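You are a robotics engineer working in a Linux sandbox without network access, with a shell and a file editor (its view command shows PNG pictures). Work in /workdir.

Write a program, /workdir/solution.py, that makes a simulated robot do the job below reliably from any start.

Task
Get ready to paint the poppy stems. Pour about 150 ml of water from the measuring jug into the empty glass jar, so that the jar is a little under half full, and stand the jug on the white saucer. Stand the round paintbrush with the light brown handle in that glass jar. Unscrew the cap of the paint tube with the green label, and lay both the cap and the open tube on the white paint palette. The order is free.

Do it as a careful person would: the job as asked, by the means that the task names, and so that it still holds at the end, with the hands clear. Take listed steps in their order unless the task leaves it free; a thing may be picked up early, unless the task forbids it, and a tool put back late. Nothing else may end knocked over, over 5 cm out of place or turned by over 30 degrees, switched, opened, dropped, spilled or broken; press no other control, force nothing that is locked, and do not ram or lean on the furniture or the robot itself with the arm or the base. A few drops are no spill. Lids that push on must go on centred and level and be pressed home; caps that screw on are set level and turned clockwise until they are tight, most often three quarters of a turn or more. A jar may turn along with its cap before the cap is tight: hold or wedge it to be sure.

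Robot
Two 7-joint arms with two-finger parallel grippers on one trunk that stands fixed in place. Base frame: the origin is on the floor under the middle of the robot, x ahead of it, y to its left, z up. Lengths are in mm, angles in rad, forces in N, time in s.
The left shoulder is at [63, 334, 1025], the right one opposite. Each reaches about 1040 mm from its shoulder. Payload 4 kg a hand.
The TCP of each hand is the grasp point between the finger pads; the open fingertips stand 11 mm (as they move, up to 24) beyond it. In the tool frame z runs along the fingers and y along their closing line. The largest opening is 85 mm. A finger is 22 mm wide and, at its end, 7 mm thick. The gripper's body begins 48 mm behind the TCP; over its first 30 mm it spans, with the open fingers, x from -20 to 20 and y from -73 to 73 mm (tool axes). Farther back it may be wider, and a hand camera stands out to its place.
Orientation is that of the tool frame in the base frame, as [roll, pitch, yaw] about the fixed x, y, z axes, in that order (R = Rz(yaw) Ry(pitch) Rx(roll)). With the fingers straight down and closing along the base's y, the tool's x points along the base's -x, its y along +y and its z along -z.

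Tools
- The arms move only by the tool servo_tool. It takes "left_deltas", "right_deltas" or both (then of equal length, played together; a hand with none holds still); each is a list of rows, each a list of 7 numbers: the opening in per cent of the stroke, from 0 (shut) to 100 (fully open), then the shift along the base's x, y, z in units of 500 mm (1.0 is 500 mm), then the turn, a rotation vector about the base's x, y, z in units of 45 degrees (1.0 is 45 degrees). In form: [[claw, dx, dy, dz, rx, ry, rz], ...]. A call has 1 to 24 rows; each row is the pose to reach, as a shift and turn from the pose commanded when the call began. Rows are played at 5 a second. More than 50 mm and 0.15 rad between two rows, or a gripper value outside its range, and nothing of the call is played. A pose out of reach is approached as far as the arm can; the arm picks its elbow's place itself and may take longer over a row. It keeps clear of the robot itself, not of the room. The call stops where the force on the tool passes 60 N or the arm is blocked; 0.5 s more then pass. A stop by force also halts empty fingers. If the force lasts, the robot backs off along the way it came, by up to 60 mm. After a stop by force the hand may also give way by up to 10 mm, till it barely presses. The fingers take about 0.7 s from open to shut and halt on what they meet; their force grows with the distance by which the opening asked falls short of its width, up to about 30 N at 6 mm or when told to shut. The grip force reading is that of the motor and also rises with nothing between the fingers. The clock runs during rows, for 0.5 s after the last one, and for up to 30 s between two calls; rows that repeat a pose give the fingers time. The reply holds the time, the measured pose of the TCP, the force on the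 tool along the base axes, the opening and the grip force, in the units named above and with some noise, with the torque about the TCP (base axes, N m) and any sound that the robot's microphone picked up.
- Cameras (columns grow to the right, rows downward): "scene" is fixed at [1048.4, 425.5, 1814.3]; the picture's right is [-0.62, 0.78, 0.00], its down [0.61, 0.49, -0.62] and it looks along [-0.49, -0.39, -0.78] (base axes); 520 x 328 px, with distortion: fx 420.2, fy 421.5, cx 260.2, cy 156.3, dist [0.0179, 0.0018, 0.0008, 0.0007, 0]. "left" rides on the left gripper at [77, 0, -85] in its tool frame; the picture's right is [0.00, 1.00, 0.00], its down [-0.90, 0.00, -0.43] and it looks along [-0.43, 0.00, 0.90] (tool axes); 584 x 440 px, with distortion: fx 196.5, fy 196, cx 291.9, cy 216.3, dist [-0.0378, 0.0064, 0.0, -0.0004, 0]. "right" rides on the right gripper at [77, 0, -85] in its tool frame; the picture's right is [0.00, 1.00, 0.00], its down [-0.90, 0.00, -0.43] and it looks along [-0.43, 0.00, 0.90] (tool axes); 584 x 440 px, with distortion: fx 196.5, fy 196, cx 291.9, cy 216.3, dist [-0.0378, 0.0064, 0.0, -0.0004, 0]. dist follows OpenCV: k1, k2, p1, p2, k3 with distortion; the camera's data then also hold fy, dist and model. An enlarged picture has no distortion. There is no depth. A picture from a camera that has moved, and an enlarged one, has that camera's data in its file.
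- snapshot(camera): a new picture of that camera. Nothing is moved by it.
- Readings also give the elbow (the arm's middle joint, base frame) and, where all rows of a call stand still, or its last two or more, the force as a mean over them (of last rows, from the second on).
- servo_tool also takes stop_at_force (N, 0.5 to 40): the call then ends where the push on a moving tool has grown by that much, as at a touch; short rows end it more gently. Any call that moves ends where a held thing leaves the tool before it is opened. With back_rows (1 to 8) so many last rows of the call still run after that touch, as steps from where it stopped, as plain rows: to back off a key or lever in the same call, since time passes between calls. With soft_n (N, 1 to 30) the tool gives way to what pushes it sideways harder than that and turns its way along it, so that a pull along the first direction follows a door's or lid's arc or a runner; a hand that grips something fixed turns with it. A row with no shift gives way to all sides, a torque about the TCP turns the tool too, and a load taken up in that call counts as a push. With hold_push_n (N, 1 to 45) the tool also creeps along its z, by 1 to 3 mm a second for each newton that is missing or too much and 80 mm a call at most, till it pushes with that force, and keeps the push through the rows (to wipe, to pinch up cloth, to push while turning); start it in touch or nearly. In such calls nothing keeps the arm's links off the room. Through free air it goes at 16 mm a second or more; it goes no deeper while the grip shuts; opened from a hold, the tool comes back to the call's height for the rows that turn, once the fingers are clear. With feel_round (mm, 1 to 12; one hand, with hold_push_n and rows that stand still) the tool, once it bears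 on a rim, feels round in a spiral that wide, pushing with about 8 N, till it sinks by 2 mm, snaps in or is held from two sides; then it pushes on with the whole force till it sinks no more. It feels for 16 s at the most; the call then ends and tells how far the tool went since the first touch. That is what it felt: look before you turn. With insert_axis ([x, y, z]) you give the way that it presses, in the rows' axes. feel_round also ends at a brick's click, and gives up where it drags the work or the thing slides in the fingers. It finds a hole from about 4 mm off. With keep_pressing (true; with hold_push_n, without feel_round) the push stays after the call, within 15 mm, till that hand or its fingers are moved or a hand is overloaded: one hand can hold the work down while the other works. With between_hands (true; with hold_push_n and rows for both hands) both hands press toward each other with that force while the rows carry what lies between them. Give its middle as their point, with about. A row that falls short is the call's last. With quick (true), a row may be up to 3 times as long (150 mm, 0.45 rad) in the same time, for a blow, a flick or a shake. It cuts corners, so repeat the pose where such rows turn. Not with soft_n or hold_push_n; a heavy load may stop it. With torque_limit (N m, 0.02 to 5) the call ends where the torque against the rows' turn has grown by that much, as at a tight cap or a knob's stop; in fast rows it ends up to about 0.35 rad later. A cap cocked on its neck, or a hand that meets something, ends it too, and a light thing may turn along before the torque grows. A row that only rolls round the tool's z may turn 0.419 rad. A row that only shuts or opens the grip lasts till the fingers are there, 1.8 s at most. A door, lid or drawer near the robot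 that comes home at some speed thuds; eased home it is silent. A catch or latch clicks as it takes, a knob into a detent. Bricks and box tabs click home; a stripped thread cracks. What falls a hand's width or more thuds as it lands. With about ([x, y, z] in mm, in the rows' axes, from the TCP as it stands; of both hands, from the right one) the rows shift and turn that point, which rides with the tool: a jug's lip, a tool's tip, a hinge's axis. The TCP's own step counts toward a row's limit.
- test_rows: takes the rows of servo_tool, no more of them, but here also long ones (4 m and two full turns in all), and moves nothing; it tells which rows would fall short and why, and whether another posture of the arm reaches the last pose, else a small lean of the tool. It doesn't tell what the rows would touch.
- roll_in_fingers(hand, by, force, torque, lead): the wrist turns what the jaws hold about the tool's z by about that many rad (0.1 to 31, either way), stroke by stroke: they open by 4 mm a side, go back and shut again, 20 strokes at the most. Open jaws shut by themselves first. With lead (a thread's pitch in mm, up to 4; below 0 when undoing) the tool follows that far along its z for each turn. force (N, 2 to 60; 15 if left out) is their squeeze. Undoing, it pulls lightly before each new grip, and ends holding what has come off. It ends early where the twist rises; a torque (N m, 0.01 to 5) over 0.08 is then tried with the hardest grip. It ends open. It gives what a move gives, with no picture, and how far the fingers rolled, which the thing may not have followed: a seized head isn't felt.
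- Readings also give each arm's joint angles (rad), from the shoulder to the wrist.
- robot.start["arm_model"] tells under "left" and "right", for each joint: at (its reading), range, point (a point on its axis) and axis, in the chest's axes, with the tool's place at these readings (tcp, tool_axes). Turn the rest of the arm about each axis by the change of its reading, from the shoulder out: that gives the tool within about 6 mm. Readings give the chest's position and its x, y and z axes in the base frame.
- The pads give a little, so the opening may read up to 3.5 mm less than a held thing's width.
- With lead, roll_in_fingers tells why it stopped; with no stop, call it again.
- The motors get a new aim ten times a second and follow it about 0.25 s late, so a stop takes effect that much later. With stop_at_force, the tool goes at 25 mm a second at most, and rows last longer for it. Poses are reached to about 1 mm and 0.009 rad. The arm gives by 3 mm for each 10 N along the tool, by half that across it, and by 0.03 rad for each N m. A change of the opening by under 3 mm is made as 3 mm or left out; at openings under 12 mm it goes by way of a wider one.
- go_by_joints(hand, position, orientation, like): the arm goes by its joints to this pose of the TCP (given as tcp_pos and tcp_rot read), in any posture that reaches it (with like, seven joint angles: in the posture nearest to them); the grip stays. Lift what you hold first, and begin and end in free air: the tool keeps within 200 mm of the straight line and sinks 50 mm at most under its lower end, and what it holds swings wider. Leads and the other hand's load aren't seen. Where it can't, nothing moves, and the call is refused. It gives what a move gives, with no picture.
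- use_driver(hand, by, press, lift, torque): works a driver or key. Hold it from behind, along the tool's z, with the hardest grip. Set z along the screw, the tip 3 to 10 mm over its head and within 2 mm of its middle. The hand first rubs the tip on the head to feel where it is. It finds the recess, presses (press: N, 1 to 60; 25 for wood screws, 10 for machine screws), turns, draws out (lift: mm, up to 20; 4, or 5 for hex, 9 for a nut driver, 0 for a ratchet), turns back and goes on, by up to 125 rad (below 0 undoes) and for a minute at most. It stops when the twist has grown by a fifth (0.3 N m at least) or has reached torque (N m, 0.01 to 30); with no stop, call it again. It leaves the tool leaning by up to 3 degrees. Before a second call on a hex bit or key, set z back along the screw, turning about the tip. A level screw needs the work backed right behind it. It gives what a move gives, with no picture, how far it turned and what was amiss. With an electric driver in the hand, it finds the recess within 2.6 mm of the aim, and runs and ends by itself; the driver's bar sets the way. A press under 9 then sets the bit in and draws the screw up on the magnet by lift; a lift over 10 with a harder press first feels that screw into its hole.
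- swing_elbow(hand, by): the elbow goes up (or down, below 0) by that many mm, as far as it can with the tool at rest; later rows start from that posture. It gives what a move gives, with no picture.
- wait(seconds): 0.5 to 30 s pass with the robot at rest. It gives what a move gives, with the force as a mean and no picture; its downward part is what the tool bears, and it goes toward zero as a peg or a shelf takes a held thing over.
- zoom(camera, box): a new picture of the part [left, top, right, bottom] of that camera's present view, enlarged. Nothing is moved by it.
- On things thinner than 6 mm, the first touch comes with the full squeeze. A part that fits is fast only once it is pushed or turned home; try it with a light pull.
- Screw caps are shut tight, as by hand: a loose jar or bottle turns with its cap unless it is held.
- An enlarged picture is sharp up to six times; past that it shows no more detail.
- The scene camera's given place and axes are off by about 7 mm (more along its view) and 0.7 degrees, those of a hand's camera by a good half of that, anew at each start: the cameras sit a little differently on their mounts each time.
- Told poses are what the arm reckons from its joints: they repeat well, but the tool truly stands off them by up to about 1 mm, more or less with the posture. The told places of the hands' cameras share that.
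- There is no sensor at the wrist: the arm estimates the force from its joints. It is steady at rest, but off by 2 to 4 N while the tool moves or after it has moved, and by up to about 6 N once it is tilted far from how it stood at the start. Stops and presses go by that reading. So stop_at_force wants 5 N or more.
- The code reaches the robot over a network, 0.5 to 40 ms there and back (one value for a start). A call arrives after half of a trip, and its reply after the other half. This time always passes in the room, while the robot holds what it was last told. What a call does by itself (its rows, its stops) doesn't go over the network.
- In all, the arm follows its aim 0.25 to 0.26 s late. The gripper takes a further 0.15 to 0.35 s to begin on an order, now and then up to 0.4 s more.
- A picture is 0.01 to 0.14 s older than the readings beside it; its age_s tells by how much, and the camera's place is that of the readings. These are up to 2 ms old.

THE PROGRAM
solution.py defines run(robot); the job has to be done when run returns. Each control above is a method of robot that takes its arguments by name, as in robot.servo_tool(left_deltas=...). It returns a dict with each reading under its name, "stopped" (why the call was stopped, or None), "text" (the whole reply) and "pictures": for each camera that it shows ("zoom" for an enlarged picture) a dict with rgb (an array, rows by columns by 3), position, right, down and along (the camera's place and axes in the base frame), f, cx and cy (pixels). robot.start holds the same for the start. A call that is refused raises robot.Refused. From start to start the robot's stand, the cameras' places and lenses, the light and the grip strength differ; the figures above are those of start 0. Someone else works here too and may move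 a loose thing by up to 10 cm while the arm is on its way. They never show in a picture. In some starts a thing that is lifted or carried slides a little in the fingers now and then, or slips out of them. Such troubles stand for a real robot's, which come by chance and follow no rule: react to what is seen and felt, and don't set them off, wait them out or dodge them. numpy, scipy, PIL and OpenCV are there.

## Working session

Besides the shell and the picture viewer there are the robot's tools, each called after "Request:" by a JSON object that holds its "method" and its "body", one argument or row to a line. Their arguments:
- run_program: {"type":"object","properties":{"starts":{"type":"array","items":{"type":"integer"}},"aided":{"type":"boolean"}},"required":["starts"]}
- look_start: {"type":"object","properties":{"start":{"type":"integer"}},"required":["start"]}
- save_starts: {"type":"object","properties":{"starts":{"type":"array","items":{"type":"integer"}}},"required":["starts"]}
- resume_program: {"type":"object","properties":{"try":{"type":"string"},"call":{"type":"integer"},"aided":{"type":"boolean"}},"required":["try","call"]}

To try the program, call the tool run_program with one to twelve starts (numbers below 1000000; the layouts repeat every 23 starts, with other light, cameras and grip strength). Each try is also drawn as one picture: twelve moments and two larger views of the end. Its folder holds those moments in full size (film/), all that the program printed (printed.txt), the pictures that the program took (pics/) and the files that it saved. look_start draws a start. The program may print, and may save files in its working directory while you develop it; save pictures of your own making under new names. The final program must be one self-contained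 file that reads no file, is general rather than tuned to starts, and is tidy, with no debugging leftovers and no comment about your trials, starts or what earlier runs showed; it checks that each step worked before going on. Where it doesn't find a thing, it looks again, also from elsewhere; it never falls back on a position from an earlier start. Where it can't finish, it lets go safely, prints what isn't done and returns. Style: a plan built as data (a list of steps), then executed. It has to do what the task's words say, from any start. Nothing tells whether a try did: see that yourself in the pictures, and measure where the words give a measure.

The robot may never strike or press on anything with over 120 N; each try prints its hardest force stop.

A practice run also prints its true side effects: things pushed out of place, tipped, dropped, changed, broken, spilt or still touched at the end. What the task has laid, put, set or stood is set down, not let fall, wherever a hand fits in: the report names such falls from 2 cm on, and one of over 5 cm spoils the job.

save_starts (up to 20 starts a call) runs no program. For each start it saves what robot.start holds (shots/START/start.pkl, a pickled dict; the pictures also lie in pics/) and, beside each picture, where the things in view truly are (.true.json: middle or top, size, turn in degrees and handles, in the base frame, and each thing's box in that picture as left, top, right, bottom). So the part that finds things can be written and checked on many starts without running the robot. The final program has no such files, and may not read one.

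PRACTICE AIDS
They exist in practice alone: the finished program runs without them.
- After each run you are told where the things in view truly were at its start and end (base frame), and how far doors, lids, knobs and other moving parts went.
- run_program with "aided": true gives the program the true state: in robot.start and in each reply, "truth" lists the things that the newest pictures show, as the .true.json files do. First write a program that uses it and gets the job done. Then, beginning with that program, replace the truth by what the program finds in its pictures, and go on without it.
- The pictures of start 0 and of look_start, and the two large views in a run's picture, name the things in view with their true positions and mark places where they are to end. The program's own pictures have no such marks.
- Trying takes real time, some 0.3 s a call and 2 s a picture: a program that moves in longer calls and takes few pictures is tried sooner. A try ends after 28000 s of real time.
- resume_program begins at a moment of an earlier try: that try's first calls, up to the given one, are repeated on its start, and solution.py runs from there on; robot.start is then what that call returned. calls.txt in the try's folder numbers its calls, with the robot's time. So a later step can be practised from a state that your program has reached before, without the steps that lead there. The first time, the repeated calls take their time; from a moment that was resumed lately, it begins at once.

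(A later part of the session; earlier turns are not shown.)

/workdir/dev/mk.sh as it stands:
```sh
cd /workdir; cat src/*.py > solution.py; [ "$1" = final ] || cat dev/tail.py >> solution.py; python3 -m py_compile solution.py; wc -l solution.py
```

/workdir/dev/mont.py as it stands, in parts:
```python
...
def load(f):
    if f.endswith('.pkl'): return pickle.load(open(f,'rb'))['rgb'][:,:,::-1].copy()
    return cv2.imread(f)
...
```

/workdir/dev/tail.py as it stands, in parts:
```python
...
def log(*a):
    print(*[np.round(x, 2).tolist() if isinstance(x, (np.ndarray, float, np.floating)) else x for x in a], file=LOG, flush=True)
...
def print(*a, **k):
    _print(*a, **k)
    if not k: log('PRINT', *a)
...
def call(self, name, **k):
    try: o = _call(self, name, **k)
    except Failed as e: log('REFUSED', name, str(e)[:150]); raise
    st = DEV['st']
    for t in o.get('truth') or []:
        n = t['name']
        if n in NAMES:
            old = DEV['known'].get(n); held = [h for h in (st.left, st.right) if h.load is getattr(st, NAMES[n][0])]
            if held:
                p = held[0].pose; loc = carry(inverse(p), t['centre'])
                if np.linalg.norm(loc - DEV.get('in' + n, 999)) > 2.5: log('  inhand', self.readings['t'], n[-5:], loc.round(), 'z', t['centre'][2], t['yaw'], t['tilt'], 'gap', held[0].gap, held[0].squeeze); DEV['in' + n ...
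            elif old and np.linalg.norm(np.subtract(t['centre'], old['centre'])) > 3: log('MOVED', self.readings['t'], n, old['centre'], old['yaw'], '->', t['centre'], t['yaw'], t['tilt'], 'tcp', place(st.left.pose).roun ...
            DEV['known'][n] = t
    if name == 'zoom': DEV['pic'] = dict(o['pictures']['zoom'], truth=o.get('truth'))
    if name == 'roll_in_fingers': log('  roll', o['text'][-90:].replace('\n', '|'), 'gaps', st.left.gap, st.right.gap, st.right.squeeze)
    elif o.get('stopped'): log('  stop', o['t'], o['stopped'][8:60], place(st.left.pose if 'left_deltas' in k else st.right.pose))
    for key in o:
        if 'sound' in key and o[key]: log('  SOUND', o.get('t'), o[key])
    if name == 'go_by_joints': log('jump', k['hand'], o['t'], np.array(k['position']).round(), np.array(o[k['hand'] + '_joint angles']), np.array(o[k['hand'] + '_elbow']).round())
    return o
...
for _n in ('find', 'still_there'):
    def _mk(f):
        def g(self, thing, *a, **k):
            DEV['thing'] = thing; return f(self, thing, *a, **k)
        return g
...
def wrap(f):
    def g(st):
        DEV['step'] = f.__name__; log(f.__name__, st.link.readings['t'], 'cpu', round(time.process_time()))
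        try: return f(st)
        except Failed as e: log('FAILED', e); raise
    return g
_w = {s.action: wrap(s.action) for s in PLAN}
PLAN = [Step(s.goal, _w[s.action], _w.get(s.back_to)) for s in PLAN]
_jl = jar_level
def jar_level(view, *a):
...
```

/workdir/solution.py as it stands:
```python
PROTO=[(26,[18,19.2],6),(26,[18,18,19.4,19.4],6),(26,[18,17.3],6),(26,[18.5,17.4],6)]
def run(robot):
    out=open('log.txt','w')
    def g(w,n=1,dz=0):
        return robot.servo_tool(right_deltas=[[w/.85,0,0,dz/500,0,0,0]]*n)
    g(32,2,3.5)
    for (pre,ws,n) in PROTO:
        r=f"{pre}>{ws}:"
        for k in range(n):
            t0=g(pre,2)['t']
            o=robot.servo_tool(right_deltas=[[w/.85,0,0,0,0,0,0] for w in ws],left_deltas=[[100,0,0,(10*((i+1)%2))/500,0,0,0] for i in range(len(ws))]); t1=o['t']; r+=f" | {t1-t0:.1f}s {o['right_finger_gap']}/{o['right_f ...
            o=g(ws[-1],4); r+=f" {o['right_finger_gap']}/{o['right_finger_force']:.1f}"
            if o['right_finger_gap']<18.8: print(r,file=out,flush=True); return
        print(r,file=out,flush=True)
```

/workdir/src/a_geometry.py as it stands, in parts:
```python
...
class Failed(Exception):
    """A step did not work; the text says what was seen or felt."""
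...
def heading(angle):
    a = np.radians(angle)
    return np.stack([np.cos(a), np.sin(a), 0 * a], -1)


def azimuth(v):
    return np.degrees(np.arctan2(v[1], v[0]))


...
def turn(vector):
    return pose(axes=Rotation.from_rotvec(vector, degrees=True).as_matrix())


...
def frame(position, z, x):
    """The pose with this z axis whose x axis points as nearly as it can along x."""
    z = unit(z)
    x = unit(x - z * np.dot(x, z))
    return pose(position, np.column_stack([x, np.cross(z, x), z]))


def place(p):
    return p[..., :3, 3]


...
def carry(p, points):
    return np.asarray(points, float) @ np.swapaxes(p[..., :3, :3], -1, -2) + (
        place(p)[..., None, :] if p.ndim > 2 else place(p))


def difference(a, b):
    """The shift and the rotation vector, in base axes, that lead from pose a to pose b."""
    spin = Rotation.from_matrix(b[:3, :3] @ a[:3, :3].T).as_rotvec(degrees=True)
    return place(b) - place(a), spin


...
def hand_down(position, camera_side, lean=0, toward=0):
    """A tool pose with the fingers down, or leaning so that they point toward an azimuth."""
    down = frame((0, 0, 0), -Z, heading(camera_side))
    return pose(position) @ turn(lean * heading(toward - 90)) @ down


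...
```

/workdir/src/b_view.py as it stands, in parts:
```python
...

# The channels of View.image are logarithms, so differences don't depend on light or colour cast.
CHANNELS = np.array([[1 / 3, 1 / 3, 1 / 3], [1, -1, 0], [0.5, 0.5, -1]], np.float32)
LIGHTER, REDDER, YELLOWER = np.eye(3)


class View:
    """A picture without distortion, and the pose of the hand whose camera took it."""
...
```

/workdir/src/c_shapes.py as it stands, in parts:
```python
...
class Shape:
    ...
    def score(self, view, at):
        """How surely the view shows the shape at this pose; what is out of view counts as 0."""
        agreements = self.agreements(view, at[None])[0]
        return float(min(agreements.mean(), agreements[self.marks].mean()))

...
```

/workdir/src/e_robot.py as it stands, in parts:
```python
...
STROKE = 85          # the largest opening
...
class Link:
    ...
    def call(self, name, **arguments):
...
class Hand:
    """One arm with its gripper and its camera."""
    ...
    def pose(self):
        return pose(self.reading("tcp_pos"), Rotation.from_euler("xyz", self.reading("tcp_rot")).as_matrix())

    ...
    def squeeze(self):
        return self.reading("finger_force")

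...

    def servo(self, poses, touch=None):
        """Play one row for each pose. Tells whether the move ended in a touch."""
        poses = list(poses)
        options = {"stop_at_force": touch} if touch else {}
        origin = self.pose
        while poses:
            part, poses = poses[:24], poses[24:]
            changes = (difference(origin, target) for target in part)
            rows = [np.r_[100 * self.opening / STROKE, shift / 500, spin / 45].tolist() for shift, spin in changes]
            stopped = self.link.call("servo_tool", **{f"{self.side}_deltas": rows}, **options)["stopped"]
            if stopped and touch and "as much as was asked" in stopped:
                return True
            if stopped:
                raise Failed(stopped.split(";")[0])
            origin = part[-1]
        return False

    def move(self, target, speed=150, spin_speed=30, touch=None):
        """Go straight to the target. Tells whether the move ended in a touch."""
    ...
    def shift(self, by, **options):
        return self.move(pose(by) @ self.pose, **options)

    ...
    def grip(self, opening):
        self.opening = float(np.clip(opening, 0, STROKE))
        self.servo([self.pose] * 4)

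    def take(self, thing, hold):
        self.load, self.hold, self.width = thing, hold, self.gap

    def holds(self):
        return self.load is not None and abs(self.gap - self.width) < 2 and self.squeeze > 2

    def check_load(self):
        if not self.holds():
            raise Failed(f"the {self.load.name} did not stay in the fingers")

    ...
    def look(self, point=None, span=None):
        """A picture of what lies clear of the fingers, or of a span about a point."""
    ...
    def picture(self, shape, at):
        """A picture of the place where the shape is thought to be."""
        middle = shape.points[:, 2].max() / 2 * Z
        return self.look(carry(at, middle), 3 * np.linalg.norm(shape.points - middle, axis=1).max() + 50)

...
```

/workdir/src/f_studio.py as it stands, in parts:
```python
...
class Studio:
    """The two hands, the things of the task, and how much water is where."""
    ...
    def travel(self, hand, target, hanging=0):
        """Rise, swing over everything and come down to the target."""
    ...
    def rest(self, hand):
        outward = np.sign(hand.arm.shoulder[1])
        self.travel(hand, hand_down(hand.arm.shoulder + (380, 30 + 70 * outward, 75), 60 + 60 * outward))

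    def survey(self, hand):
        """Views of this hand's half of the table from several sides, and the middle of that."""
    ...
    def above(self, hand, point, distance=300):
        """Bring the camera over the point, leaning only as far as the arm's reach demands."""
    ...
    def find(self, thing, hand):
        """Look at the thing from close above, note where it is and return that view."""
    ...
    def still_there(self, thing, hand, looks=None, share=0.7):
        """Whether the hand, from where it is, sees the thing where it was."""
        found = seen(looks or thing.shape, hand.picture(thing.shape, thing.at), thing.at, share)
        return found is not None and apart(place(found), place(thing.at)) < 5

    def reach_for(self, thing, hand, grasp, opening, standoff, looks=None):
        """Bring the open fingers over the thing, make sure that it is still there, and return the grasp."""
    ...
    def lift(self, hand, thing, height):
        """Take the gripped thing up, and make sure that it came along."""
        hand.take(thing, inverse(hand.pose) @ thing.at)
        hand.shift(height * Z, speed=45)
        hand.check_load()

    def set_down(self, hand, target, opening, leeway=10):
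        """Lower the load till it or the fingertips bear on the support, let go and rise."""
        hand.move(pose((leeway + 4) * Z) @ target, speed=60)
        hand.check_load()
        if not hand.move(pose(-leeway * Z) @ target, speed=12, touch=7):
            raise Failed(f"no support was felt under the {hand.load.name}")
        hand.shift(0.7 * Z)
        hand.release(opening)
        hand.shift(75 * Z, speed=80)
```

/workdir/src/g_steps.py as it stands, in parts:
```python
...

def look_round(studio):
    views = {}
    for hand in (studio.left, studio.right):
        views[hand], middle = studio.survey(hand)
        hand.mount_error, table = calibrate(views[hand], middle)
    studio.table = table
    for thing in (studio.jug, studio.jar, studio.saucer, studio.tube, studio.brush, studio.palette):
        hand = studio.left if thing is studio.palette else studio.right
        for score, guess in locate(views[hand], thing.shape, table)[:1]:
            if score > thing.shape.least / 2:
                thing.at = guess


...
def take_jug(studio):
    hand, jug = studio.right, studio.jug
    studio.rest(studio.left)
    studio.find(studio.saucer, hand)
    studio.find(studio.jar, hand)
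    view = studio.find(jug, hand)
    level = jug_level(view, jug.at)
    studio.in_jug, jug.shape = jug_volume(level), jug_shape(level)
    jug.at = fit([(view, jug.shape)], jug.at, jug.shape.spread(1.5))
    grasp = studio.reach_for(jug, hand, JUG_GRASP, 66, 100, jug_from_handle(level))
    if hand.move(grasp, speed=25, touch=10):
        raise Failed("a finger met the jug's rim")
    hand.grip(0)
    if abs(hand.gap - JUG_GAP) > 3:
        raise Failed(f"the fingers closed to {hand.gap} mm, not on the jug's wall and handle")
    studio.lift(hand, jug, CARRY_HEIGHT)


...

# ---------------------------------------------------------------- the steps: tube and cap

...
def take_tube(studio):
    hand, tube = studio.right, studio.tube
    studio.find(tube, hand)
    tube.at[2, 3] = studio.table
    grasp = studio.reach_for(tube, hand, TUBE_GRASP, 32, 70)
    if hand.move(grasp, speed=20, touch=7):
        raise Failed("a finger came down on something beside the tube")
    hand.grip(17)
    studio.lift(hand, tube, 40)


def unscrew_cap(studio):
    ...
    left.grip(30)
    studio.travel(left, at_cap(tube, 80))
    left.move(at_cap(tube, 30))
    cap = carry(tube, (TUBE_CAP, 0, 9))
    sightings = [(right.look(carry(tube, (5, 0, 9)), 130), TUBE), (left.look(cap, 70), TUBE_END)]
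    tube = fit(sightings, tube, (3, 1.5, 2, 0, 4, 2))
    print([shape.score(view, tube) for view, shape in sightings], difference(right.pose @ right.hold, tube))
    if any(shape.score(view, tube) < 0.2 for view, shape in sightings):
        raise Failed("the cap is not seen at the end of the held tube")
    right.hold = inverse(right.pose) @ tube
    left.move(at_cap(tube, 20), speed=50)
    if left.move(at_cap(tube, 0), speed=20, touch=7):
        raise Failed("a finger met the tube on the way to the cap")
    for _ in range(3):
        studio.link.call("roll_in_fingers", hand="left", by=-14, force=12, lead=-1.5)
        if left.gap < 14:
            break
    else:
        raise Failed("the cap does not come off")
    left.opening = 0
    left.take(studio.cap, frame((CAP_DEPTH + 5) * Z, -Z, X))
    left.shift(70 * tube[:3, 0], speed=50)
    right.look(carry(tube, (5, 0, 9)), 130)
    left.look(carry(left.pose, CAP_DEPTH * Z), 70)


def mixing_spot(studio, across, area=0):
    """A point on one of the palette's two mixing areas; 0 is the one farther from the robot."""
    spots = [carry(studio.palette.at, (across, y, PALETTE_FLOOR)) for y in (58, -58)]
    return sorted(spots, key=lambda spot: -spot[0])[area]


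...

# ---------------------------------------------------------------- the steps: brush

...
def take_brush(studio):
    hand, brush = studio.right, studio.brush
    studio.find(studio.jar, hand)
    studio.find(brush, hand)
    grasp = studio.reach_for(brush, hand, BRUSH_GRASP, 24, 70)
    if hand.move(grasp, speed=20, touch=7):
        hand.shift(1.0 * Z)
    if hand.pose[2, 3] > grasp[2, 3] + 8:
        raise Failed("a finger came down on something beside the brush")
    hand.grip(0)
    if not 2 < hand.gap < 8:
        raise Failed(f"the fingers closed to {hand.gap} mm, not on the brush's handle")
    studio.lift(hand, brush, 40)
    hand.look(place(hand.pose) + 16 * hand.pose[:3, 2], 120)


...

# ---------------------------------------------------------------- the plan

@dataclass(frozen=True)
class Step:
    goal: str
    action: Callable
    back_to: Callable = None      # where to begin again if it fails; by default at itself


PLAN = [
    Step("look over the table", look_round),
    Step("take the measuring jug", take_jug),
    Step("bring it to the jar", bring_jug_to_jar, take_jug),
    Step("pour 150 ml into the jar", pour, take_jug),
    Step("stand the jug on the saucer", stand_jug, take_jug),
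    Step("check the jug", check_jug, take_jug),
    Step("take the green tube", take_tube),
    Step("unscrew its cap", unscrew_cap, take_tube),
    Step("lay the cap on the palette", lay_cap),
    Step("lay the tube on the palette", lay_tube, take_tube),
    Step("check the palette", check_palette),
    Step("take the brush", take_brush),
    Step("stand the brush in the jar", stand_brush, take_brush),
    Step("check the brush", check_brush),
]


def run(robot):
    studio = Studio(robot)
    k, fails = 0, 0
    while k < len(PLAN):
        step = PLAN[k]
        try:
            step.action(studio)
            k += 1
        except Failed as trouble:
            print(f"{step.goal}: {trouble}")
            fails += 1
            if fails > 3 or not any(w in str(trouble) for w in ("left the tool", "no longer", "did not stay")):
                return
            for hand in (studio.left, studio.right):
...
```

View /workdir/start0/pics/000_scene.png

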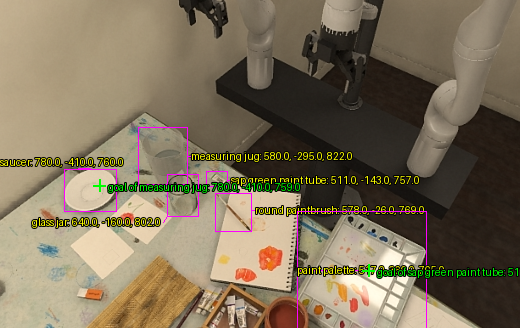

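```bash
cd /workdir && for r in 022_start11 023_start11 024_start11 025_start11 026_start11 028_start11 029_start11; do echo "== $r"; cut -c1-420 runs/$r/log.txt | head -14; done
```

```text
== 022_start11
['stopped', 'text', 'every row is in reach', 'pictures']
== 023_start11
['stopped', 'text', 'taken', 'pictures']
18 1.50:19.6/5.3 2.60:19.6/5.2 3.60:19.6/5.4 4.70:19.6/5.1 5.80:19.6/5.7 6.90:19.6/5.5 8.00:19.6/5.0 9.00:19.6/5.2 10.10:19.6/5.8 11.20:19.6/5.8 12.30:19.6/5.3 13.30:19.6/5.5 14.40:19.6/5.3 15.50:19.6/5.5 16.60:19.6/5.2 17.60:19.6/5.2 18.70:19.6/5.4 19.80:19.6/5.3 20.90:19.6/5.2 22.00:19.6/5.2 23.00:19.6/4.9 24.10:19.6/5.9 25.20:19.6/5.5 26.30:19.6/4.8
== 024_start11
26>17 1.1s 19.6/10.4 19.6/10.0
26>17 1.1s 19.6/8.4 19.6/8.4
26>17 1.1s 19.6/8.4 19.6/8.1
26>17 1.1s 19.6/8.2 19.6/8.6
26>17 1.1s 19.6/8.1 19.6/9.2
26>17 1.1s 19.6/8.2 19.6/8.7
26>17 1.2s 19.6/8.6 19.6/7.8
26>17 1.3s 19.6/8.6 19.6/8.2
30>17 1.1s 19.6/8.3 19.6/8.3
30>17 1.1s 19.6/8.2 19.6/8.3
30>17 1.1s 19.6/8.3 19.6/8.0
30>17 1.1s 19.6/7.9 19.6/8.1
30>17 1.1s 19.6/8.1 19.6/7.9
30>17 1.1s 19.6/8.4 19.6/8.0
== 025_start11
26>17.5 1.1s 19.6/7.2 19.6/7.0
26>17.5 1.1s 19.6/8.2 19.6/8.2
26>17.5 1.1s 19.6/7.8 19.6/8.7
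26>17.5 1.1s 19.6/8.1 19.6/8.6
26>17.5 1.1s 19.6/8.4 19.6/8.2
26>17.5 1.1s 19.6/8.1 19.6/8.2
26>17.5 0.9s 19.6/8.3 19.6/7.7
26>17.5 1.1s 19.6/8.7 19.6/8.2
17>17.5 0.7s 19.6/8.3 19.6/8.3
17>18 0.7s 19.6/8.2 19.6/8.3
26>17 1.1s 19.6/11.0 19.6/10.5
17>18.5 0.7s 19.6/10.3 19.6/10.5
26>17 1.1s 19.6/8.5 19.6/8.3
17>19 0.7s 19.6/8.8 19.6/8.4
== 026_start11
56>48.8: | 0.9s 49.2/0 49.2/0 | 1.1s 49.2/0 49.2/0 | 1.1s 49.2/0 49.2/0 | 1.1s 49.2/0 49.2/0 | 1.2s 49.2/0 49.2/0 | 1.1s 49.2/0 49.2/0
56>48.4: | 1.1s 48.8/2 48.8/2 | 1.1s 48.8/0 48.8/0 | 1.1s 48.8/0 48.8/0 | 0.9s 48.8/0 48.8/0 | 1.1s 48.8/0 48.8/0 | 0.9s 48.8/0 48.8/0
56>48: | 1.1s 48.8/4 48.8/4 | 0.9s 48.8/4 48.8/4 | 1.1s 48.8/4 48.8/4 | 1.0s 48.8/4 48.8/4 | 0.9s 48.8/4 48.8/4 | 1.1s 48.8/4 48.8/4
56>47.5: | 1.3s 48.8/20 48.8/20 | 1.9s 48.8/20 48.8/21 | 1.8s 48.8/20 48.8/20 | 1.7s 48.8/20 48.8/20 | 1.4s 48.8/20 48.8/21 | 1.1s 48.8/21 48.8/20
56>47: | 1.9s 48.8/20 48.8/21 | 1.6s 48.8/20 48.8/20 | 1.9s 48.8/20 48.8/20 | 1.3s 48.8/20 48.8/20 | 1.1s 48.8/21 48.8/20 | 1.6s 48.8/20 48.8/20
56>46.5: | 1.3s 48.8/21 48.8/21 | 1.3s 48.8/21 48.8/20 | 1.9s 48.8/20 48.8/20 | 2.2s 48.8/20 48.8/21 | 1.1s 48.8/16 48.8/21 | 1.5s 48.8/21 48.8/21
56>46: | 1.8s 48.8/20 48.8/20 | 1.7s 48.8/20 48.8/20 | 2.0s 48.8/21 48.8/20 | 1.8s 48.8/20 48.8/20 | 1.8s 48.8/20 48.8/20 | 1.8s 48.8/20 48.8/20
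56>45: | 1.9s 48.8/21 48.8/20 | 1.1s 48.8/21 48.8/21 | 1.1s 48.8/21 48.8/20 | 1.1s 48.8/20 48.8/20 | 1.1s 48.8/21 48.8/20 | 1.1s 48.8/20 48.8/20
56>44: | 1.3s 48.8/25 48.8/24 | 1.2s 48.8/25 48.8/25 | 1.3s 48.8/25 48.8/24 | 1.2s 48.8/24 48.8/24 | 1.1s 48.8/25 48.8/25 | 1.1s 48.8/25 48.8/24
56>43: | 1.8s 48.8/25 48.8/25 | 1.8s 48.8/25 48.8/25 | 2.2s 48.8/25 48.8/25 | 1.7s 48.8/25 48.8/25 | 1.7s 48.8/25 48.8/25 | 2.0s 48.8/25 48.8/25
56>40: | 1.3s 48.8/41 48.8/41 | 1.2s 48.8/34 48.8/34 | 1.3s 48.8/34 48.8/33 | 1.1s 48.8/33 48.8/42 | 1.3s 48.8/34 48.8/34 | 1.3s 48.8/34 48.8/41
== 028_start11
s 143.9 L [517.4, 51.2, 951.0] 30.3 [0.7, -0.4, 1.8] R 19.6 8.1 [-0.1, -1.7, 0.7] [[519.0, 7.0, 919.0]] None
shut 145.4 L [517.5, 51.2, 951.1] 12.6 [0.6, -1.1, 1.5] R 19.6 7.4 [-0.1, -1.8, 0.9] [[519.0, 7.0, 919.0]] None
0 146.5 L [517.8, 49.7, 950.2] 12.6 [0.9, 1.8, 2.5] R 19.6 7.8 [-0.5, -4.1, 0.2] [[519.0, 5.0, 918.0]] None
1 147.6 L [518.0, 49.0, 949.7] 12.6 [0.6, 2.5, 2.9] R 19.6 8.2 [-0.2, -4.5, -0.5] [[519.0, 5.0, 918.0]] None
2 148.8 L [518.1, 48.0, 948.7] 12.6 [0.5, 3.6, 4.4] R 19.6 8.0 [-0.4, -6.1, -1.4] [[520.0, 4.0, 917.0]] None
3 149.9 L [518.6, 47.1, 948.4] 12.6 [-0.1, 4.2, 4.8] R 19.6 7.8 [0.1, -7.2, -2.2] [[520.0, 3.0, 916.0]] None
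4 151.0 L [519.1, 45.7, 947.7] 12.6 [-0.9, 5.1, 5.4] R 19.6 7.4 [0.3, -8.1, -3.2] [[521.0, 2.0, 916.0]] None
5 152.6 L [518.7, 44.6, 947.0] 12.6 [-0.4, 5.1, 5.9] R 19.6 10.3 [0.9, -8.1, -3.9] [[520.0, 0.0, 915.0]] None
w 156.1 L [518.7, 44.6, 947.0] 12.6 [-0.6, 5.1, 6.0] R 19.6 10.3 [0.8, -8.1, -3.9] [[520.0, 0.0, 915.0]] None
open 157.6 L [519.2, 43.9, 946.3] 21.5 [1.1, 4.2, 4.4] R 19.6 11.0 [0.6, -8.2, -3.8] [[520.0, 1.0, 915.0]] None
r 158.7 L [519.4, 44.0, 946.6] 21.5 [1.0, 4.4, 5.5] R 19.6 10.8 [0.4, -8.3, -4.5] [[520.0, 1.0, 916.0]] None
w 162.2 L [519.4, 44.0, 946.7] 21.5 [1.3, 4.3, 5.2] R 19.6 10.6 [0.4, -8.2, -4.7] [[520.0, 1.0, 916.0]] None
== 029_start11
26>[18, 19.2]: | 1.4s 20.0/1.7 20.0/1.7 | 1.4s 20.0/0.1 20.0/0.6 | 1.4s 20.0/3.3 20.0/2.9 | 1.4s 20.0/0.9 20.0/0.8 | 1.4s 20.0/3.2 20.0/2.7 | 1.4s 20.0/3.9 20.0/3.9
26>[18, 18, 19.4, 19.4]: | 1.4s 20.0/3.8 20.0/3.9 | 1.3s 20.0/4.1 20.0/4.8 | 1.3s 20.0/4.5 20.0/4.4 | 1.3s 20.0/4.1 20.0/4.0 | 1.3s 20.0/4.1 20.0/4.3 | 1.3s 20.0/2.8 20.0/3.0
26>[18, 17.3]: | 1.4s 20.0/7.2 20.0/6.7 | 1.4s 20.0/7.8 20.0/8.0 | 1.4s 20.0/7.9 20.0/8.1 | 1.4s 20.0/8.3 20.0/8.4 | 1.4s 20.0/8.0 20.0/8.3 | 0.9s 20.0/8.0 20.0/7.4
26>[18.5, 17.4]: | 0.9s 20.0/8.6 20.0/8.6 | 1.0s 20.0/7.8 20.0/8.2 | 1.4s 20.0/8.3 20.0/8.4 | 0.9s 20.0/8.3 20.0/8.3 | 0.9s 20.0/8.1 20.0/7.9 | 0.9s 20.0/8.5 20.0/8.2
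```

```bash
cd /workdir && cat > dev/gx4.py <<'EOF'
PROTO=[(26,[18,18,20,20],12),(26,[18,18,18,20],8),(26,[17.5,17.5,20,20],8),(26,[18,18,20.5,20.5],6),(26,[18.5,18.5,20,20],6)]
def run(robot):
    out=open('log.txt','w')
    def g(w,n=1,dz=0):
        return robot.servo_tool(right_deltas=[[w/.85,0,0,dz/500,0,0,0]]*n)
    g(32,2,3.5)
    for (pre,ws,n) in PROTO:
        r=f"{pre}>{ws}:"
        for k in range(n):
            t0=g(pre,2)['t']
            o=robot.servo_tool(right_deltas=[[w/.85,0,0,0,0,0,0] for w in ws],left_deltas=[[100,0,0,(10*((i+1)%2))/500,0,0,0] for i in range(len(ws))]); t1=o['t']; r+=f" | {o['right_finger_gap']}/{o['right_finger_force']:.1f}"
            o=g(o['right_finger_gap'],8); r+=f" {o['right_finger_gap']}/{o['right_finger_force']:.1f}"
            if o['right_finger_gap']<18.8: print(r,file=out,flush=True); return
        print(r,file=out,flush=True)
EOF
cp dev/gx4.py solution.py
```

```text
(no output)
```

Request:
{"method": "resume_program", "body": {
  "try": "018_start11",
  "call": 84
}}

```text
start 11: the program ran to its end; ended at 409 s after 121 calls; force stops 0; side effects: tube green is still touched; picture: runs/030_start11/film.png
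truly, at the start (base frame, mm): measuring jug middle [530.0, -295.0, 822.0], turned -90.0 degrees; glass jar middle [590.0, -160.0, 802.0], turned -90.0 degrees; saucer middle [730.0, -410.0, 760.0], turned -90.0 degrees; round paintbrush middle [528.0, -26.0, 769.0], turned 168.0 degrees; sap green paint tube middle [461.0, -143.0, 757.0], turned 1.0 degrees; paint palette middle [467.0, 366.0, 765.0], turned -84.0 degrees; poppy page middle [539.0, 69.0, 765.0], turned to -0.0 degrees (shut 0.0, open 160.0); sketchbook middle [533.0, 80.0, 761.0], turned -61.0 degrees; tube cap middle [460.0, -104.0, 759.0], turned 1.0 degrees
truly, at the end (base frame, mm): measuring jug middle [719.0, -398.0, 834.0], turned 135.0 degrees; glass jar middle [590.0, -160.0, 802.0], turned -90.0 degrees; saucer middle [730.0, -410.0, 760.0], turned -90.0 degrees; round paintbrush middle [528.0, -26.0, 769.0], turned 168.0 degrees; sap green paint tube middle [462.0, -141.0, 757.0], turned 1.0 degrees; paint palette middle [467.0, 366.0, 765.0], turned -84.0 degrees; tube cap middle [461.0, -103.0, 759.0], turned 1.0 degrees; poppy page middle [539.0, 69.0, 765.0], turned to -0.0 degrees (shut 0.0, open 160.0); sketchbook middle [533.0, 80.0, 761.0], turned -61.0 degrees; poppy study card middle [700.0, -230.0, 750.0], turned -86.0 degrees; palette lid middle [466.0, 362.0, 754.0], turned -84.0 degrees; deep yellow paint tube middle [757.0, 77.0, 755.0], turned -75.0 degrees; orange paint tube middle [737.0, 105.0, 754.0], turned -82.0 degrees; lemon yellow paint tube middle [752.0, 94.0, 757.0], turned -80.0 degrees; blank watercolour card middle [830.0, -240.0, 750.0], turned -93.0 degrees; tube cap middle [754.0, 133.0, 760.0], turned 97.0 degrees
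truly, parts that move: poppy page turns from 0 (shut) to 160 (open) degrees: -0 at the start, -0 to -0 on the way, -0 at the end
```

```bash
cd /workdir && cat $(ls -d runs/*|tail -1)/log.txt
```

```text
26>[18, 18, 20, 20]: | 20.0/4.2 20.0/3.9 | 20.0/3.6 20.0/4.1 | 20.0/0.1 20.0/0.0 | 20.0/0.3 20.0/0.2 | 20.0/5.7 20.0/5.8 | 20.0/4.3 20.0/4.6 | 20.0/4.0 20.0/4.1 | 20.0/4.2 20.0/3.6 | 20.0/3.6 20.0/3.9 | 20.0/3.6 20.0/4.3 | 20.4/0.0 20.4/0.0 | 20.0/5.0 20.0/4.9
26>[18, 18, 18, 20]: | 19.6/9.3 19.6/10.5 | 20.0/5.4 20.0/5.8 | 19.6/9.6 19.6/10.0 | 20.0/5.6 20.0/5.5 | 19.6/9.2 19.6/9.8 | 19.6/5.3 19.6/5.6 | 19.6/9.8 19.6/9.7 | 19.6/5.1 19.6/5.1
26>[17.5, 17.5, 20, 20]: | 19.6/6.7 19.6/7.3 | 19.6/7.9 19.6/8.5 | 19.6/5.0 19.6/5.2 | 19.6/7.2 19.6/6.8 | 19.6/4.8 19.6/4.7 | 19.6/7.4 19.6/8.2 | 19.6/7.5 19.6/7.7 | 19.6/8.6 19.6/8.5
26>[18, 18, 20.5, 20.5]: | 19.6/5.3 19.6/5.1 | 20.0/4.4 20.0/4.2 | 20.0/4.6 20.0/3.3 | 20.0/4.3 20.0/4.0 | 20.7/0.1 20.7/0.1 | 20.4/0.0 20.4/0.1
26>[18.5, 18.5, 20, 20]: | 20.0/4.5 20.0/4.4 | 20.0/3.9 20.0/3.7 | 20.0/3.8 20.0/4.0 | 20.0/3.8 20.0/3.2 | 20.0/3.8 20.0/3.9 | 20.0/4.1 20.0/3.8
```

```bash
cd /workdir && cat > dev/gx5.py <<'EOF'
PROTO=[(1.0,[18.5,18.5,20,20],10),(2,[18.5,18.5,20,20],6),(0.5,[18.5,18.5,20,20],6)]
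def run(robot):
    out=open('log.txt','w')
    def g(w,n=1,dz=0):
        return robot.servo_tool(right_deltas=[[w/.85,0,0,dz/500,0,0,0]]*n)
    g(32,2,3.5)
    for (dz,ws,n) in PROTO:
        r=f"{dz}>{ws}:"
        for k in range(n):
            g(26,2)
            t0=g(26,2,4*dz)['t']
            o=robot.servo_tool(right_deltas=[[w/.85,0,0,-dz*(i+1)/500,0,0,0] for i,w in enumerate(ws)]); t1=o['t']; r+=f" | {t1-t0:.1f}s {o['right_finger_gap']}/{o['right_finger_force']:.1f}"
            o=g(o['right_finger_gap'],8); r+=f" {o['right_finger_gap']}/{o['right_finger_force']:.1f}"
            if o['right_finger_gap']<18.8: print(r,file=out,flush=True); return
        print(r,o['right_tcp_pos'],file=out,flush=True)
EOF
cp dev/gx5.py solution.py
```

```text
(no output)
```

Request:
{"method": "resume_program", "body": {
  "try": "018_start11",
  "call": 84
}}

```text
start 11: the program ran to its end; ended at 352 s after 89 calls; force stops 0; side effects: tube green is still touched; picture: runs/031_start11/film.png
truly, at the start (base frame, mm): measuring jug middle [530.0, -295.0, 822.0], turned -90.0 degrees; glass jar middle [590.0, -160.0, 802.0], turned -90.0 degrees; saucer middle [730.0, -410.0, 760.0], turned -90.0 degrees; round paintbrush middle [528.0, -26.0, 769.0], turned 168.0 degrees; sap green paint tube middle [461.0, -143.0, 757.0], turned 1.0 degrees; paint palette middle [467.0, 366.0, 765.0], turned -84.0 degrees; poppy page middle [539.0, 69.0, 765.0], turned to -0.0 degrees (shut 0.0, open 160.0); sketchbook middle [533.0, 80.0, 761.0], turned -61.0 degrees; tube cap middle [460.0, -104.0, 759.0], turned 1.0 degrees
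truly, at the end (base frame, mm): measuring jug middle [719.0, -398.0, 834.0], turned 135.0 degrees; glass jar middle [590.0, -160.0, 802.0], turned -90.0 degrees; saucer middle [730.0, -410.0, 760.0], turned -90.0 degrees; round paintbrush middle [528.0, -26.0, 769.0], turned 168.0 degrees; sap green paint tube middle [462.0, -142.0, 757.0], turned 1.0 degrees; paint palette middle [467.0, 366.0, 765.0], turned -84.0 degrees; tube cap middle [462.0, -104.0, 759.0], turned 1.0 degrees; poppy page middle [539.0, 69.0, 765.0], turned to -0.0 degrees (shut 0.0, open 160.0); sketchbook middle [533.0, 80.0, 761.0], turned -61.0 degrees; poppy study card middle [700.0, -230.0, 750.0], turned -86.0 degrees; palette lid middle [466.0, 362.0, 754.0], turned -84.0 degrees; deep yellow paint tube middle [757.0, 77.0, 755.0], turned -75.0 degrees; orange paint tube middle [737.0, 105.0, 754.0], turned -82.0 degrees; lemon yellow paint tube middle [752.0, 94.0, 757.0], turned -80.0 degrees; blank watercolour card middle [830.0, -240.0, 750.0], turned -93.0 degrees; tube cap middle [754.0, 133.0, 760.0], turned 97.0 degrees
truly, parts that move: poppy page turns from 0 (shut) to 160 (open) degrees: -0 at the start, -0 to -0 on the way, -0 at the end
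```

```bash
cd /workdir && cat $(ls -d runs/*|tail -1)/log.txt
```

```text
1.0>[18.5, 18.5, 20, 20]: | 1.3s 19.6/4.1 19.6/4.2 | 1.3s 19.6/4.5 19.6/4.3 | 1.8s 20.0/0.1 20.0/0.1 | 1.8s 20.0/0.5 20.0/0.5 | 1.3s 20.0/2.9 20.0/2.7 | 1.3s 19.6/4.0 19.6/3.7 | 1.3s 19.6/4.5 19.6/3.6 | 1.3s 19.6/4.6 19.6/4.5 | 1.3s 19.6/4.8 19.6/4.4 | 1.3s 19.6/4.4 19.6/4.8 [460.9, -133.9, 779.9]
2>[18.5, 18.5, 20, 20]: | 1.8s 20.0/0.1 20.0/0.2 | 1.3s 19.6/5.5 19.6/4.8 | 1.3s 20.0/1.1 20.0/0.5 | 1.3s 20.0/1.3 20.0/0.8 | 1.3s 20.0/3.1 20.0/2.3 | 1.4s 19.6/4.0 19.6/3.9 [461.6, -133.7, 779.5]
0.5>[18.5, 18.5, 20, 20]: | 1.7s 20.0/4.0 20.0/4.0 | 1.7s 20.0/4.3 20.0/3.9 | 1.7s 20.0/4.2 20.0/3.9 | 1.7s 20.0/3.8 20.0/4.1 | 1.8s 20.0/4.1 20.0/3.8 | 1.7s 20.0/4.8 20.0/3.7 [461.7, -134.2, 779.6]
```

```bash
cd /workdir && python3 - <<'EOF'
import re
def sub(f,a,b,n=1):
    s=open(f).read(); assert a in s,(f,a); open(f,'w').write(s.replace(a,b,n))
sub('src/b_view.py','LIGHTER, REDDER, YELLOWER = np.eye(3)\n','')
sub('src/b_view.py','# The channels of View.image are logarithms, so differences don\'t depend on light or colour cast.','# The channels of View.image (lighter, redder, yellower) are logarithms of the colours,\n# so their differences don\'t depend on light or colour cast.')
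sub('src/e_robot.py','''    def servo(self, poses, touch=None):
        """Play one row for each pose. Tells whether the move ended in a touch."""
        poses = list(poses)
        options = {"stop_at_force": touch} if touch else {}
        origin = self.pose
        while poses:
            part, poses = poses[:24], poses[24:]
            changes = (difference(origin, target) for target in part)
            rows = [np.r_[100 * self.opening / STROKE, shift / 500, spin / 45].tolist() for shift, spin in changes]
''','''    def servo(self, poses, touch=None, dips=0):
        """Play one row for each pose, its opening lessened by its dip. Tells whether it ended in a touch."""
        aims = list(zip(poses, np.broadcast_to(self.opening - np.array(dips), len(poses))))
        options = {"stop_at_force": touch} if touch else {}
        origin = self.pose
        while aims:
            part, aims = aims[:24], aims[24:]
            changes = ((opening, *difference(origin, target)) for target, opening in part)
            rows = [np.r_[100 * opening / STROKE, shift / 500, spin / 45].tolist() for opening, shift, spin in changes]
''')
sub('src/e_robot.py','origin = part[-1]\n','origin = part[-1][0]\n')
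sub('src/e_robot.py','''    def take(self, thing, hold):''','''    def pinch(self, width, lightest, firmest):
        """Close on a soft thing with a light squeeze.

        An opening that stays under the thing's width is followed up with more force, so the
        fingers dip under it only for a moment, while the hand comes down its last millimetres.
        """
        grasp, dip = self.pose, 1.5
        for _ in range(10):
            self.opening = width + 6
            self.servo([pose(4 * Z) @ grasp] * 3)
            self.opening = width
            self.servo([pose(rise * Z) @ grasp for rise in (3, 2, 1, 0)], dips=(dip, dip, 0, 0))
            self.opening = self.gap
            if lightest <= self.squeeze <= firmest:
                return
            dip = np.clip(dip + (0.4 if self.squeeze < lightest else -0.4), 1, 3)
        raise Failed(f"no light grip came about: {self.squeeze} N at {self.gap} mm")

    def take(self, thing, hold):''')
sub('src/e_robot.py','and self.squeeze > 2','and self.squeeze > 1.2')

s=open('src/g_steps.py').read()
i=s.index('# ---------------------------------------------------------------- the steps: tube and cap')
j=s.index('# ---------------------------------------------------------------- the steps: brush')
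k=s.index('# ---------------------------------------------------------------- the plan')
water,tube,brush,plan=s[:i],s[i:j],s[j:k],s[k:]
open('src/g_water.py','w').write(water.rstrip('\n')+'\n')
open('src/h_tube.py','w').write('\n\n'+tube.rstrip('\n')+'\n')
open('src/i_brush.py','w').write('\n\n'+brush.rstrip('\n')+'\n')
open('src/j_plan.py','w').write('''

# ---------------------------------------------------------------- the plan

ATTEMPTS = 4


@dataclass(frozen=True)
class Job:
    """Steps toward one goal. If one fails they begin again; a thing that is held isn't taken anew."""
    goal: str
    steps: tuple
    needs: str = None     # the goal that has to be reached first


PLAN = [
    Job("the table is looked over", (look_round,)),
    Job("150 ml of water are in the jar", (take_jug, bring_jug_to_jar, pour)),
    Job("the jug stands on the saucer", (take_jug, stand_jug, check_jug)),
    Job("the green tube is open", (take_tube, unscrew_cap)),
    Job("the cap is on the palette", (take_cap, lay_cap, check_cap), "the green tube is open"),
    Job("the tube is on the palette", (take_tube, lay_tube, check_tube)),
    Job("the brush stands in the jar", (take_brush, stand_brush, check_brush)),
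    Job("the hands are clear", (clear_hands,)),
]


def carry_out(job, studio):
    """Tells whether the job got done."""
    for _ in range(ATTEMPTS):
        try:
            for step in job.steps:
                step(studio)
            return True
        except Failed as trouble:
            print(f"{step.__name__}: {trouble}")
            studio.recover()
    return False


def run(robot):
    studio, missed = Studio(robot), []
    for job in PLAN:
        if job.needs in missed or not carry_out(job, studio):
            missed.append(job.goal)
    print("Not done: " + "; ".join(missed) if missed else "All done.")
''')
import os; os.remove('src/g_steps.py')

sub('src/g_water.py','''    hand, jug = studio.right, studio.jug
    studio.rest(studio.left)
    studio.find(studio.saucer''','''    hand, jug = studio.right, studio.jug
    if hand.load is jug:
        return
    studio.rest(studio.left)
    studio.find(studio.saucer''')
sub('src/g_water.py','''def look_round(studio):''','''def clear_hands(studio):
    for hand in (studio.right, studio.left):
        studio.rest(hand)


def look_round(studio):''')
sub('src/i_brush.py','''    hand, brush = studio.right, studio.brush
''','''    hand, brush = studio.right, studio.brush
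    if hand.load is brush:
        return
''')
sub('src/f_studio.py','''    def set_down(self''','''    def recover(self):
        """After a failed step: note what has left the fingers, and free the hands that hold nothing."""
        for hand in (self.left, self.right):
            if hand.load is not None and not hand.holds():
                hand.load.at, hand.load = self.beneath(hand.pose @ hand.hold), None
            if hand.load is None and hand.pose[2, 3] < self.table + 160:
                hand.grip(max(hand.opening, hand.gap + 16 * (hand.squeeze > 1.2)))

    def beneath(self, at):
        return pose(np.r_[place(at)[:2], self.table]) @ turn(yaw(at) * Z)

    def set_down(self''')
EOF
cat > src/h_tube.py <<'EOF'


# ---------------------------------------------------------------- the steps: tube and cap

TUBE_LEAN, TUBE_WIDTH = 20, 20
TUBE_GRASP = hand_down((15, 0, TUBE_AXIS), 0, TUBE_LEAN, 0) @ pose(-19 * Z)
GENTLE = 3.2, 6.2     # the squeeze, in N, that holds the tube and presses no paint out
CAP_DEPTH = 18.5      # from the TCP to the middle of the held cap


def take_tube(studio):
    hand, tube = studio.right, studio.tube
    if hand.load is tube:
        return
    studio.rest(studio.left)
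    studio.find(tube, hand)
    tube.at[2, 3] = studio.table
    grasp = studio.reach_for(tube, hand, TUBE_GRASP, 32, 70)
    if hand.move(grasp, speed=20, touch=7):
        raise Failed("a finger came down on something beside the tube")
    hand.pinch(TUBE_WIDTH, *GENTLE)
    studio.lift(hand, tube, 40)


def unscrew_cap(studio):
    left, right = studio.left, studio.right
    at_cap = lambda tube, back: frame(carry(tube, (TUBE_CAP + CAP_DEPTH + back, 0, 9)), -tube[:3, 0], Z)
    studio.travel(right, hand_down((520, 0, studio.table + 190), 90, 35 + TUBE_LEAN, 90))
    right.check_load()
    tube = right.pose @ right.hold
    left.grip(30)
    studio.travel(left, at_cap(tube, 130))
    left.move(at_cap(tube, 30))
    cap = carry(tube, (TUBE_CAP, 0, 9))
    sightings = [(right.look(carry(tube, (5, 0, 9)), 130), TUBE), (left.look(cap, 70), TUBE_END)]
    tube = fit(sightings, tube, (3, 1.5, 2, 0, 4, 2))
    print([shape.score(view, tube) for view, shape in sightings], difference(right.pose @ right.hold, tube))
    if any(shape.score(view, tube) < 0.2 for view, shape in sightings):
        raise Failed("the cap is not seen at the end of the held tube")
    right.hold = inverse(right.pose) @ tube
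    left.move(at_cap(tube, 20), speed=50)
    if left.move(at_cap(tube, 0), speed=20, touch=7):
        raise Failed("a finger met the tube on the way to the cap")
    for _ in range(3):
        studio.link.call("roll_in_fingers", hand="left", by=-14, force=12, lead=-1.5)
        if left.gap < 14:
            break
    else:
        raise Failed("the cap does not come off")
    left.opening = 0
    left.take(studio.cap, frame((CAP_DEPTH + 5) * Z, -Z, X))
    left.shift(30 * tube[:3, 0], speed=40)
    left.move(at_cap(tube, 140))
    right.look(carry(tube, (5, 0, 9)), 130)
    left.look(carry(left.pose, CAP_DEPTH * Z), 70)


def mixing_spot(studio, across, area=0):
    """A point on one of the palette's two mixing areas; 0 is the one farther from the robot."""
    spots = [carry(studio.palette.at, (across, y, PALETTE_FLOOR)) for y in (58, -58)]
    return sorted(spots, key=lambda spot: -spot[0])[area]


def take_cap(studio):
    hand = studio.left
    if hand.load is studio.cap:
        return
    studio.find(studio.palette, hand)
    studio.survey(hand)
    raise Failed("no cap")


def lay_cap(studio):
    hand = studio.left
    studio.find(studio.palette, hand)
    target = hand_down(mixing_spot(studio, -35) + (CAP_DEPTH + 5) * Z, 0)
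    studio.travel(hand, pose(60 * Z) @ target)
    studio.still_there(studio.palette, hand)
    studio.set_down(hand, target, 26)


def check_cap(studio):
    hand = studio.left
    hand.picture(CAP, studio.cap.at)
    studio.above(hand, place(studio.cap.at), 200)
    hand.picture(CAP, studio.cap.at)
    studio.find(studio.palette, hand)
    hand.picture(CAP, studio.cap.at)


def lay_tube(studio):
    hand = studio.right
    studio.rest(studio.left)
    spot = mixing_spot(studio, 58)
    outward = azimuth(spot - hand.arm.shoulder)
    target = hand_down(spot + 10 * heading(outward) + 8.5 * Z, outward, 30, outward) @ pose(-19 * Z)
    studio.travel(hand, pose(70 * Z) @ target)
    studio.still_there(studio.palette, hand)
    studio.set_down(hand, target, 32)
    hand.picture(TUBE, studio.tube.at)


def check_tube(studio):
    studio.rest(studio.right)
    studio.find(studio.palette, studio.left)
    studio.left.picture(CAP, studio.cap.at)
    studio.left.picture(TUBE, studio.tube.at)
    studio.above(studio.left, place(studio.tube.at), 310)
    studio.left.picture(TUBE, studio.tube.at)
    studio.rest(studio.left)
EOF
python3 - <<'EOF'
s=open('/workdir/dev/tail.py').read()
s=s.replace("""_w = {s.action: wrap(s.action) for s in PLAN}
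PLAN = [Step(s.goal, _w[s.action], _w.get(s.back_to)) for s in PLAN]
""","""PLAN = [Job(j.goal, tuple(wrap(s) for s in j.steps), j.needs) for j in PLAN]
""").replace("        except Failed as e: log('FAILED', e); raise\n    return g","        except Failed as e: raise\n    g.__name__ = f.__name__\n    return g")
s+='''
_servo = Hand.servo
def servo(self, *a, **k):
    r = _servo(self, *a, **k)
    if 'dips' in k: log('  pinch', k['dips'][0], self.gap, self.squeeze)
    return r
Hand.servo = servo
'''
s=s.replace("def _mk(f):","def _mk(f):").replace("""    for key in o:
        if 'sound'""","""    for t in o.get('truth') or []:
        if 'blob' in t['name'] or 'drop' in t['name']: log('BLOB', t['name'], t['centre'])
    for key in o:
        if 'sound'""")
open('/workdir/dev/tail.py','w').write(s)
EOF
bash dev/mk.sh; echo "PLAN = [PLAN[0]] + PLAN[3:]" >> solution.py
```

```text
1269 solution.py
```

Request:
{"method": "run_program", "body": {
  "starts": [11,4],
  "aided": true
}}

```text
start 11: the program ran to its end; ended at 332 s after 116 calls; force stops 0; side effects: none; picture: runs/032_start11/film.png
truly, at the start (base frame, mm): measuring jug middle [530.0, -295.0, 822.0], turned -90.0 degrees; glass jar middle [590.0, -160.0, 802.0], turned -90.0 degrees; saucer middle [730.0, -410.0, 760.0], turned -90.0 degrees; round paintbrush middle [528.0, -26.0, 769.0], turned 168.0 degrees; sap green paint tube middle [461.0, -143.0, 757.0], turned 1.0 degrees; paint palette middle [467.0, 366.0, 765.0], turned -84.0 degrees; poppy page middle [539.0, 69.0, 765.0], turned to -0.0 degrees (shut 0.0, open 160.0); sketchbook middle [533.0, 80.0, 761.0], turned -61.0 degrees; tube cap middle [460.0, -104.0, 759.0], turned 1.0 degrees
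truly, at the end (base frame, mm): measuring jug middle [530.0, -295.0, 822.0], turned -90.0 degrees; glass jar middle [590.0, -161.0, 802.0], turned -90.0 degrees; saucer middle [730.0, -410.0, 760.0], turned -90.0 degrees; round paintbrush middle [595.0, -169.0, 825.0], turned -142.0 degrees; sap green paint tube middle [524.0, 309.0, 768.0], turned -34.0 degrees; paint palette middle [467.0, 366.0, 765.0], turned -84.0 degrees; tube cap middle [519.0, 405.0, 766.0], turned 91.0 degrees; palette lid middle [466.0, 362.0, 754.0], turned -84.0 degrees; pencil sketch middle [514.0, 641.0, 750.0], its own corners [[397.0, 780.0, 751.0], [422.0, 484.0, 750.0], [631.0, 502.0, 750.0], [606.0, 798.0, 750.0]], 100% lying open; terracotta water pot middle [695.0, 280.0, 795.0], turned -90.0 degrees
truly, parts that move: poppy page turns from 0 (shut) to 160 (open) degrees: -0 at the start, -0 to -0 on the way, -0 at the end; bamboo slats turns from 62 (shut) to 0 (open) degrees: 62.3 at the start, 62.3 to 62.3 on the way, 62.3 at the end; bamboo slats turns from 115 (shut) to 0 (open) degrees: 115.5 at the start, 115.5 to 115.5 on the way, 115.5 at the end; bamboo slats turns from 30 (shut) to 0 (open) degrees: 2.3 at the start, 2.3 to 2.3 on the way, 2.3 at the end; bamboo slats turns from 30 (shut) to 0 (open) degrees: -0 at the start, -0 to -0 on the way, -0 at the end; bamboo slats turns from 30 (shut) to 0 (open) degrees: 0 at the start, 0 to 0 on the way, 0 at the end; bamboo slats turns from 34 (shut) to 0 (open) degrees: 33.7 at the start, 33.7 to 33.7 on the way, 33.7 at the end; bamboo slats turns from 62 (shut) to 0 (open) degrees: 62.3 at the start, 62.3 to 62.3 on the way, 62.3 at the end
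[0.5389219522476196, 0.6271333694458008] (array([ 0.23349882,  0.33183204, -1.12750143]), array([-2.90103464, -1.34212045,  1.90271801]))
All done.

start 4: the program ran to its end; ended at 333 s after 116 calls; force stops 0; side effects: none; picture: runs/032_start4/film.png
truly, at the start (base frame, mm): measuring jug middle [530.0, -345.0, 822.0], turned -90.0 degrees; glass jar middle [590.0, -210.0, 802.0], turned -90.0 degrees; saucer middle [730.0, -460.0, 760.0], turned -90.0 degrees; round paintbrush middle [528.0, -76.0, 769.0], turned 168.0 degrees; sap green paint tube middle [461.0, -193.0, 757.0], turned 1.0 degrees; paint palette middle [467.0, 316.0, 765.0], turned -84.0 degrees; tube cap middle [460.0, -154.0, 759.0], turned 1.0 degrees; poppy page middle [539.0, 19.0, 765.0], turned to -0.0 degrees (shut 0.0, open 160.0); sketchbook middle [533.0, 30.0, 761.0], turned -61.0 degrees; poppy study card middle [700.0, -280.0, 750.0], turned -86.0 degrees
truly, at the end (base frame, mm): measuring jug middle [530.0, -345.0, 822.0], turned -90.0 degrees; glass jar middle [591.0, -211.0, 802.0], turned -90.0 degrees; saucer middle [730.0, -460.0, 760.0], turned -90.0 degrees; round paintbrush middle [594.0, -220.0, 825.0], turned -142.0 degrees; sap green paint tube middle [527.0, 257.0, 768.0], turned -36.0 degrees; paint palette middle [467.0, 317.0, 765.0], turned -84.0 degrees; tube cap middle [523.0, 355.0, 766.0], turned 89.0 degrees; palette lid middle [466.0, 312.0, 754.0], turned -84.0 degrees; pencil sketch middle [514.0, 591.0, 750.0], its own corners [[397.0, 730.0, 751.0], [422.0, 434.0, 750.0], [631.0, 452.0, 750.0], [606.0, 748.0, 750.0]], 100% lying open; poppy study card middle [700.0, -280.0, 750.0], turned -86.0 degrees
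truly, parts that move: poppy page turns from 0 (shut) to 160 (open) degrees: -0 at the start, -0 to -0 on the way, -0 at the end; brass hook turns from 0 (shut) to 80 (open) degrees: 80 at the start, 80 to 80 on the way, 80 at the end; bamboo slats turns from 62 (shut) to 0 (open) degrees: 62.3 at the start, 62.3 to 62.3 on the way, 62.3 at the end; bamboo slats turns from 30 (shut) to 0 (open) degrees: 2.3 at the start, 2.3 to 2.3 on the way, 2.3 at the end; bamboo slats turns from 115 (shut) to 0 (open) degrees: 115.5 at the start, 115.5 to 115.5 on the way, 115.5 at the end; bamboo slats turns from 30 (shut) to 0 (open) degrees: 0 at the start, 0 to 0 on the way, 0 at the end; bamboo slats turns from 34 (shut) to 0 (open) degrees: 33.7 at the start, 33.7 to 33.7 on the way, 33.7 at the end; bamboo slats turns from 30 (shut) to 0 (open) degrees: -0 at the start, -0 to -0 on the way, -0 at the end
[0.6424611806869507, 0.6284021139144897] (array([ 0.75115064, -0.48870317,  0.74341397]), array([-2.04258294, -1.01365719,  1.40934926]))
All done.
```

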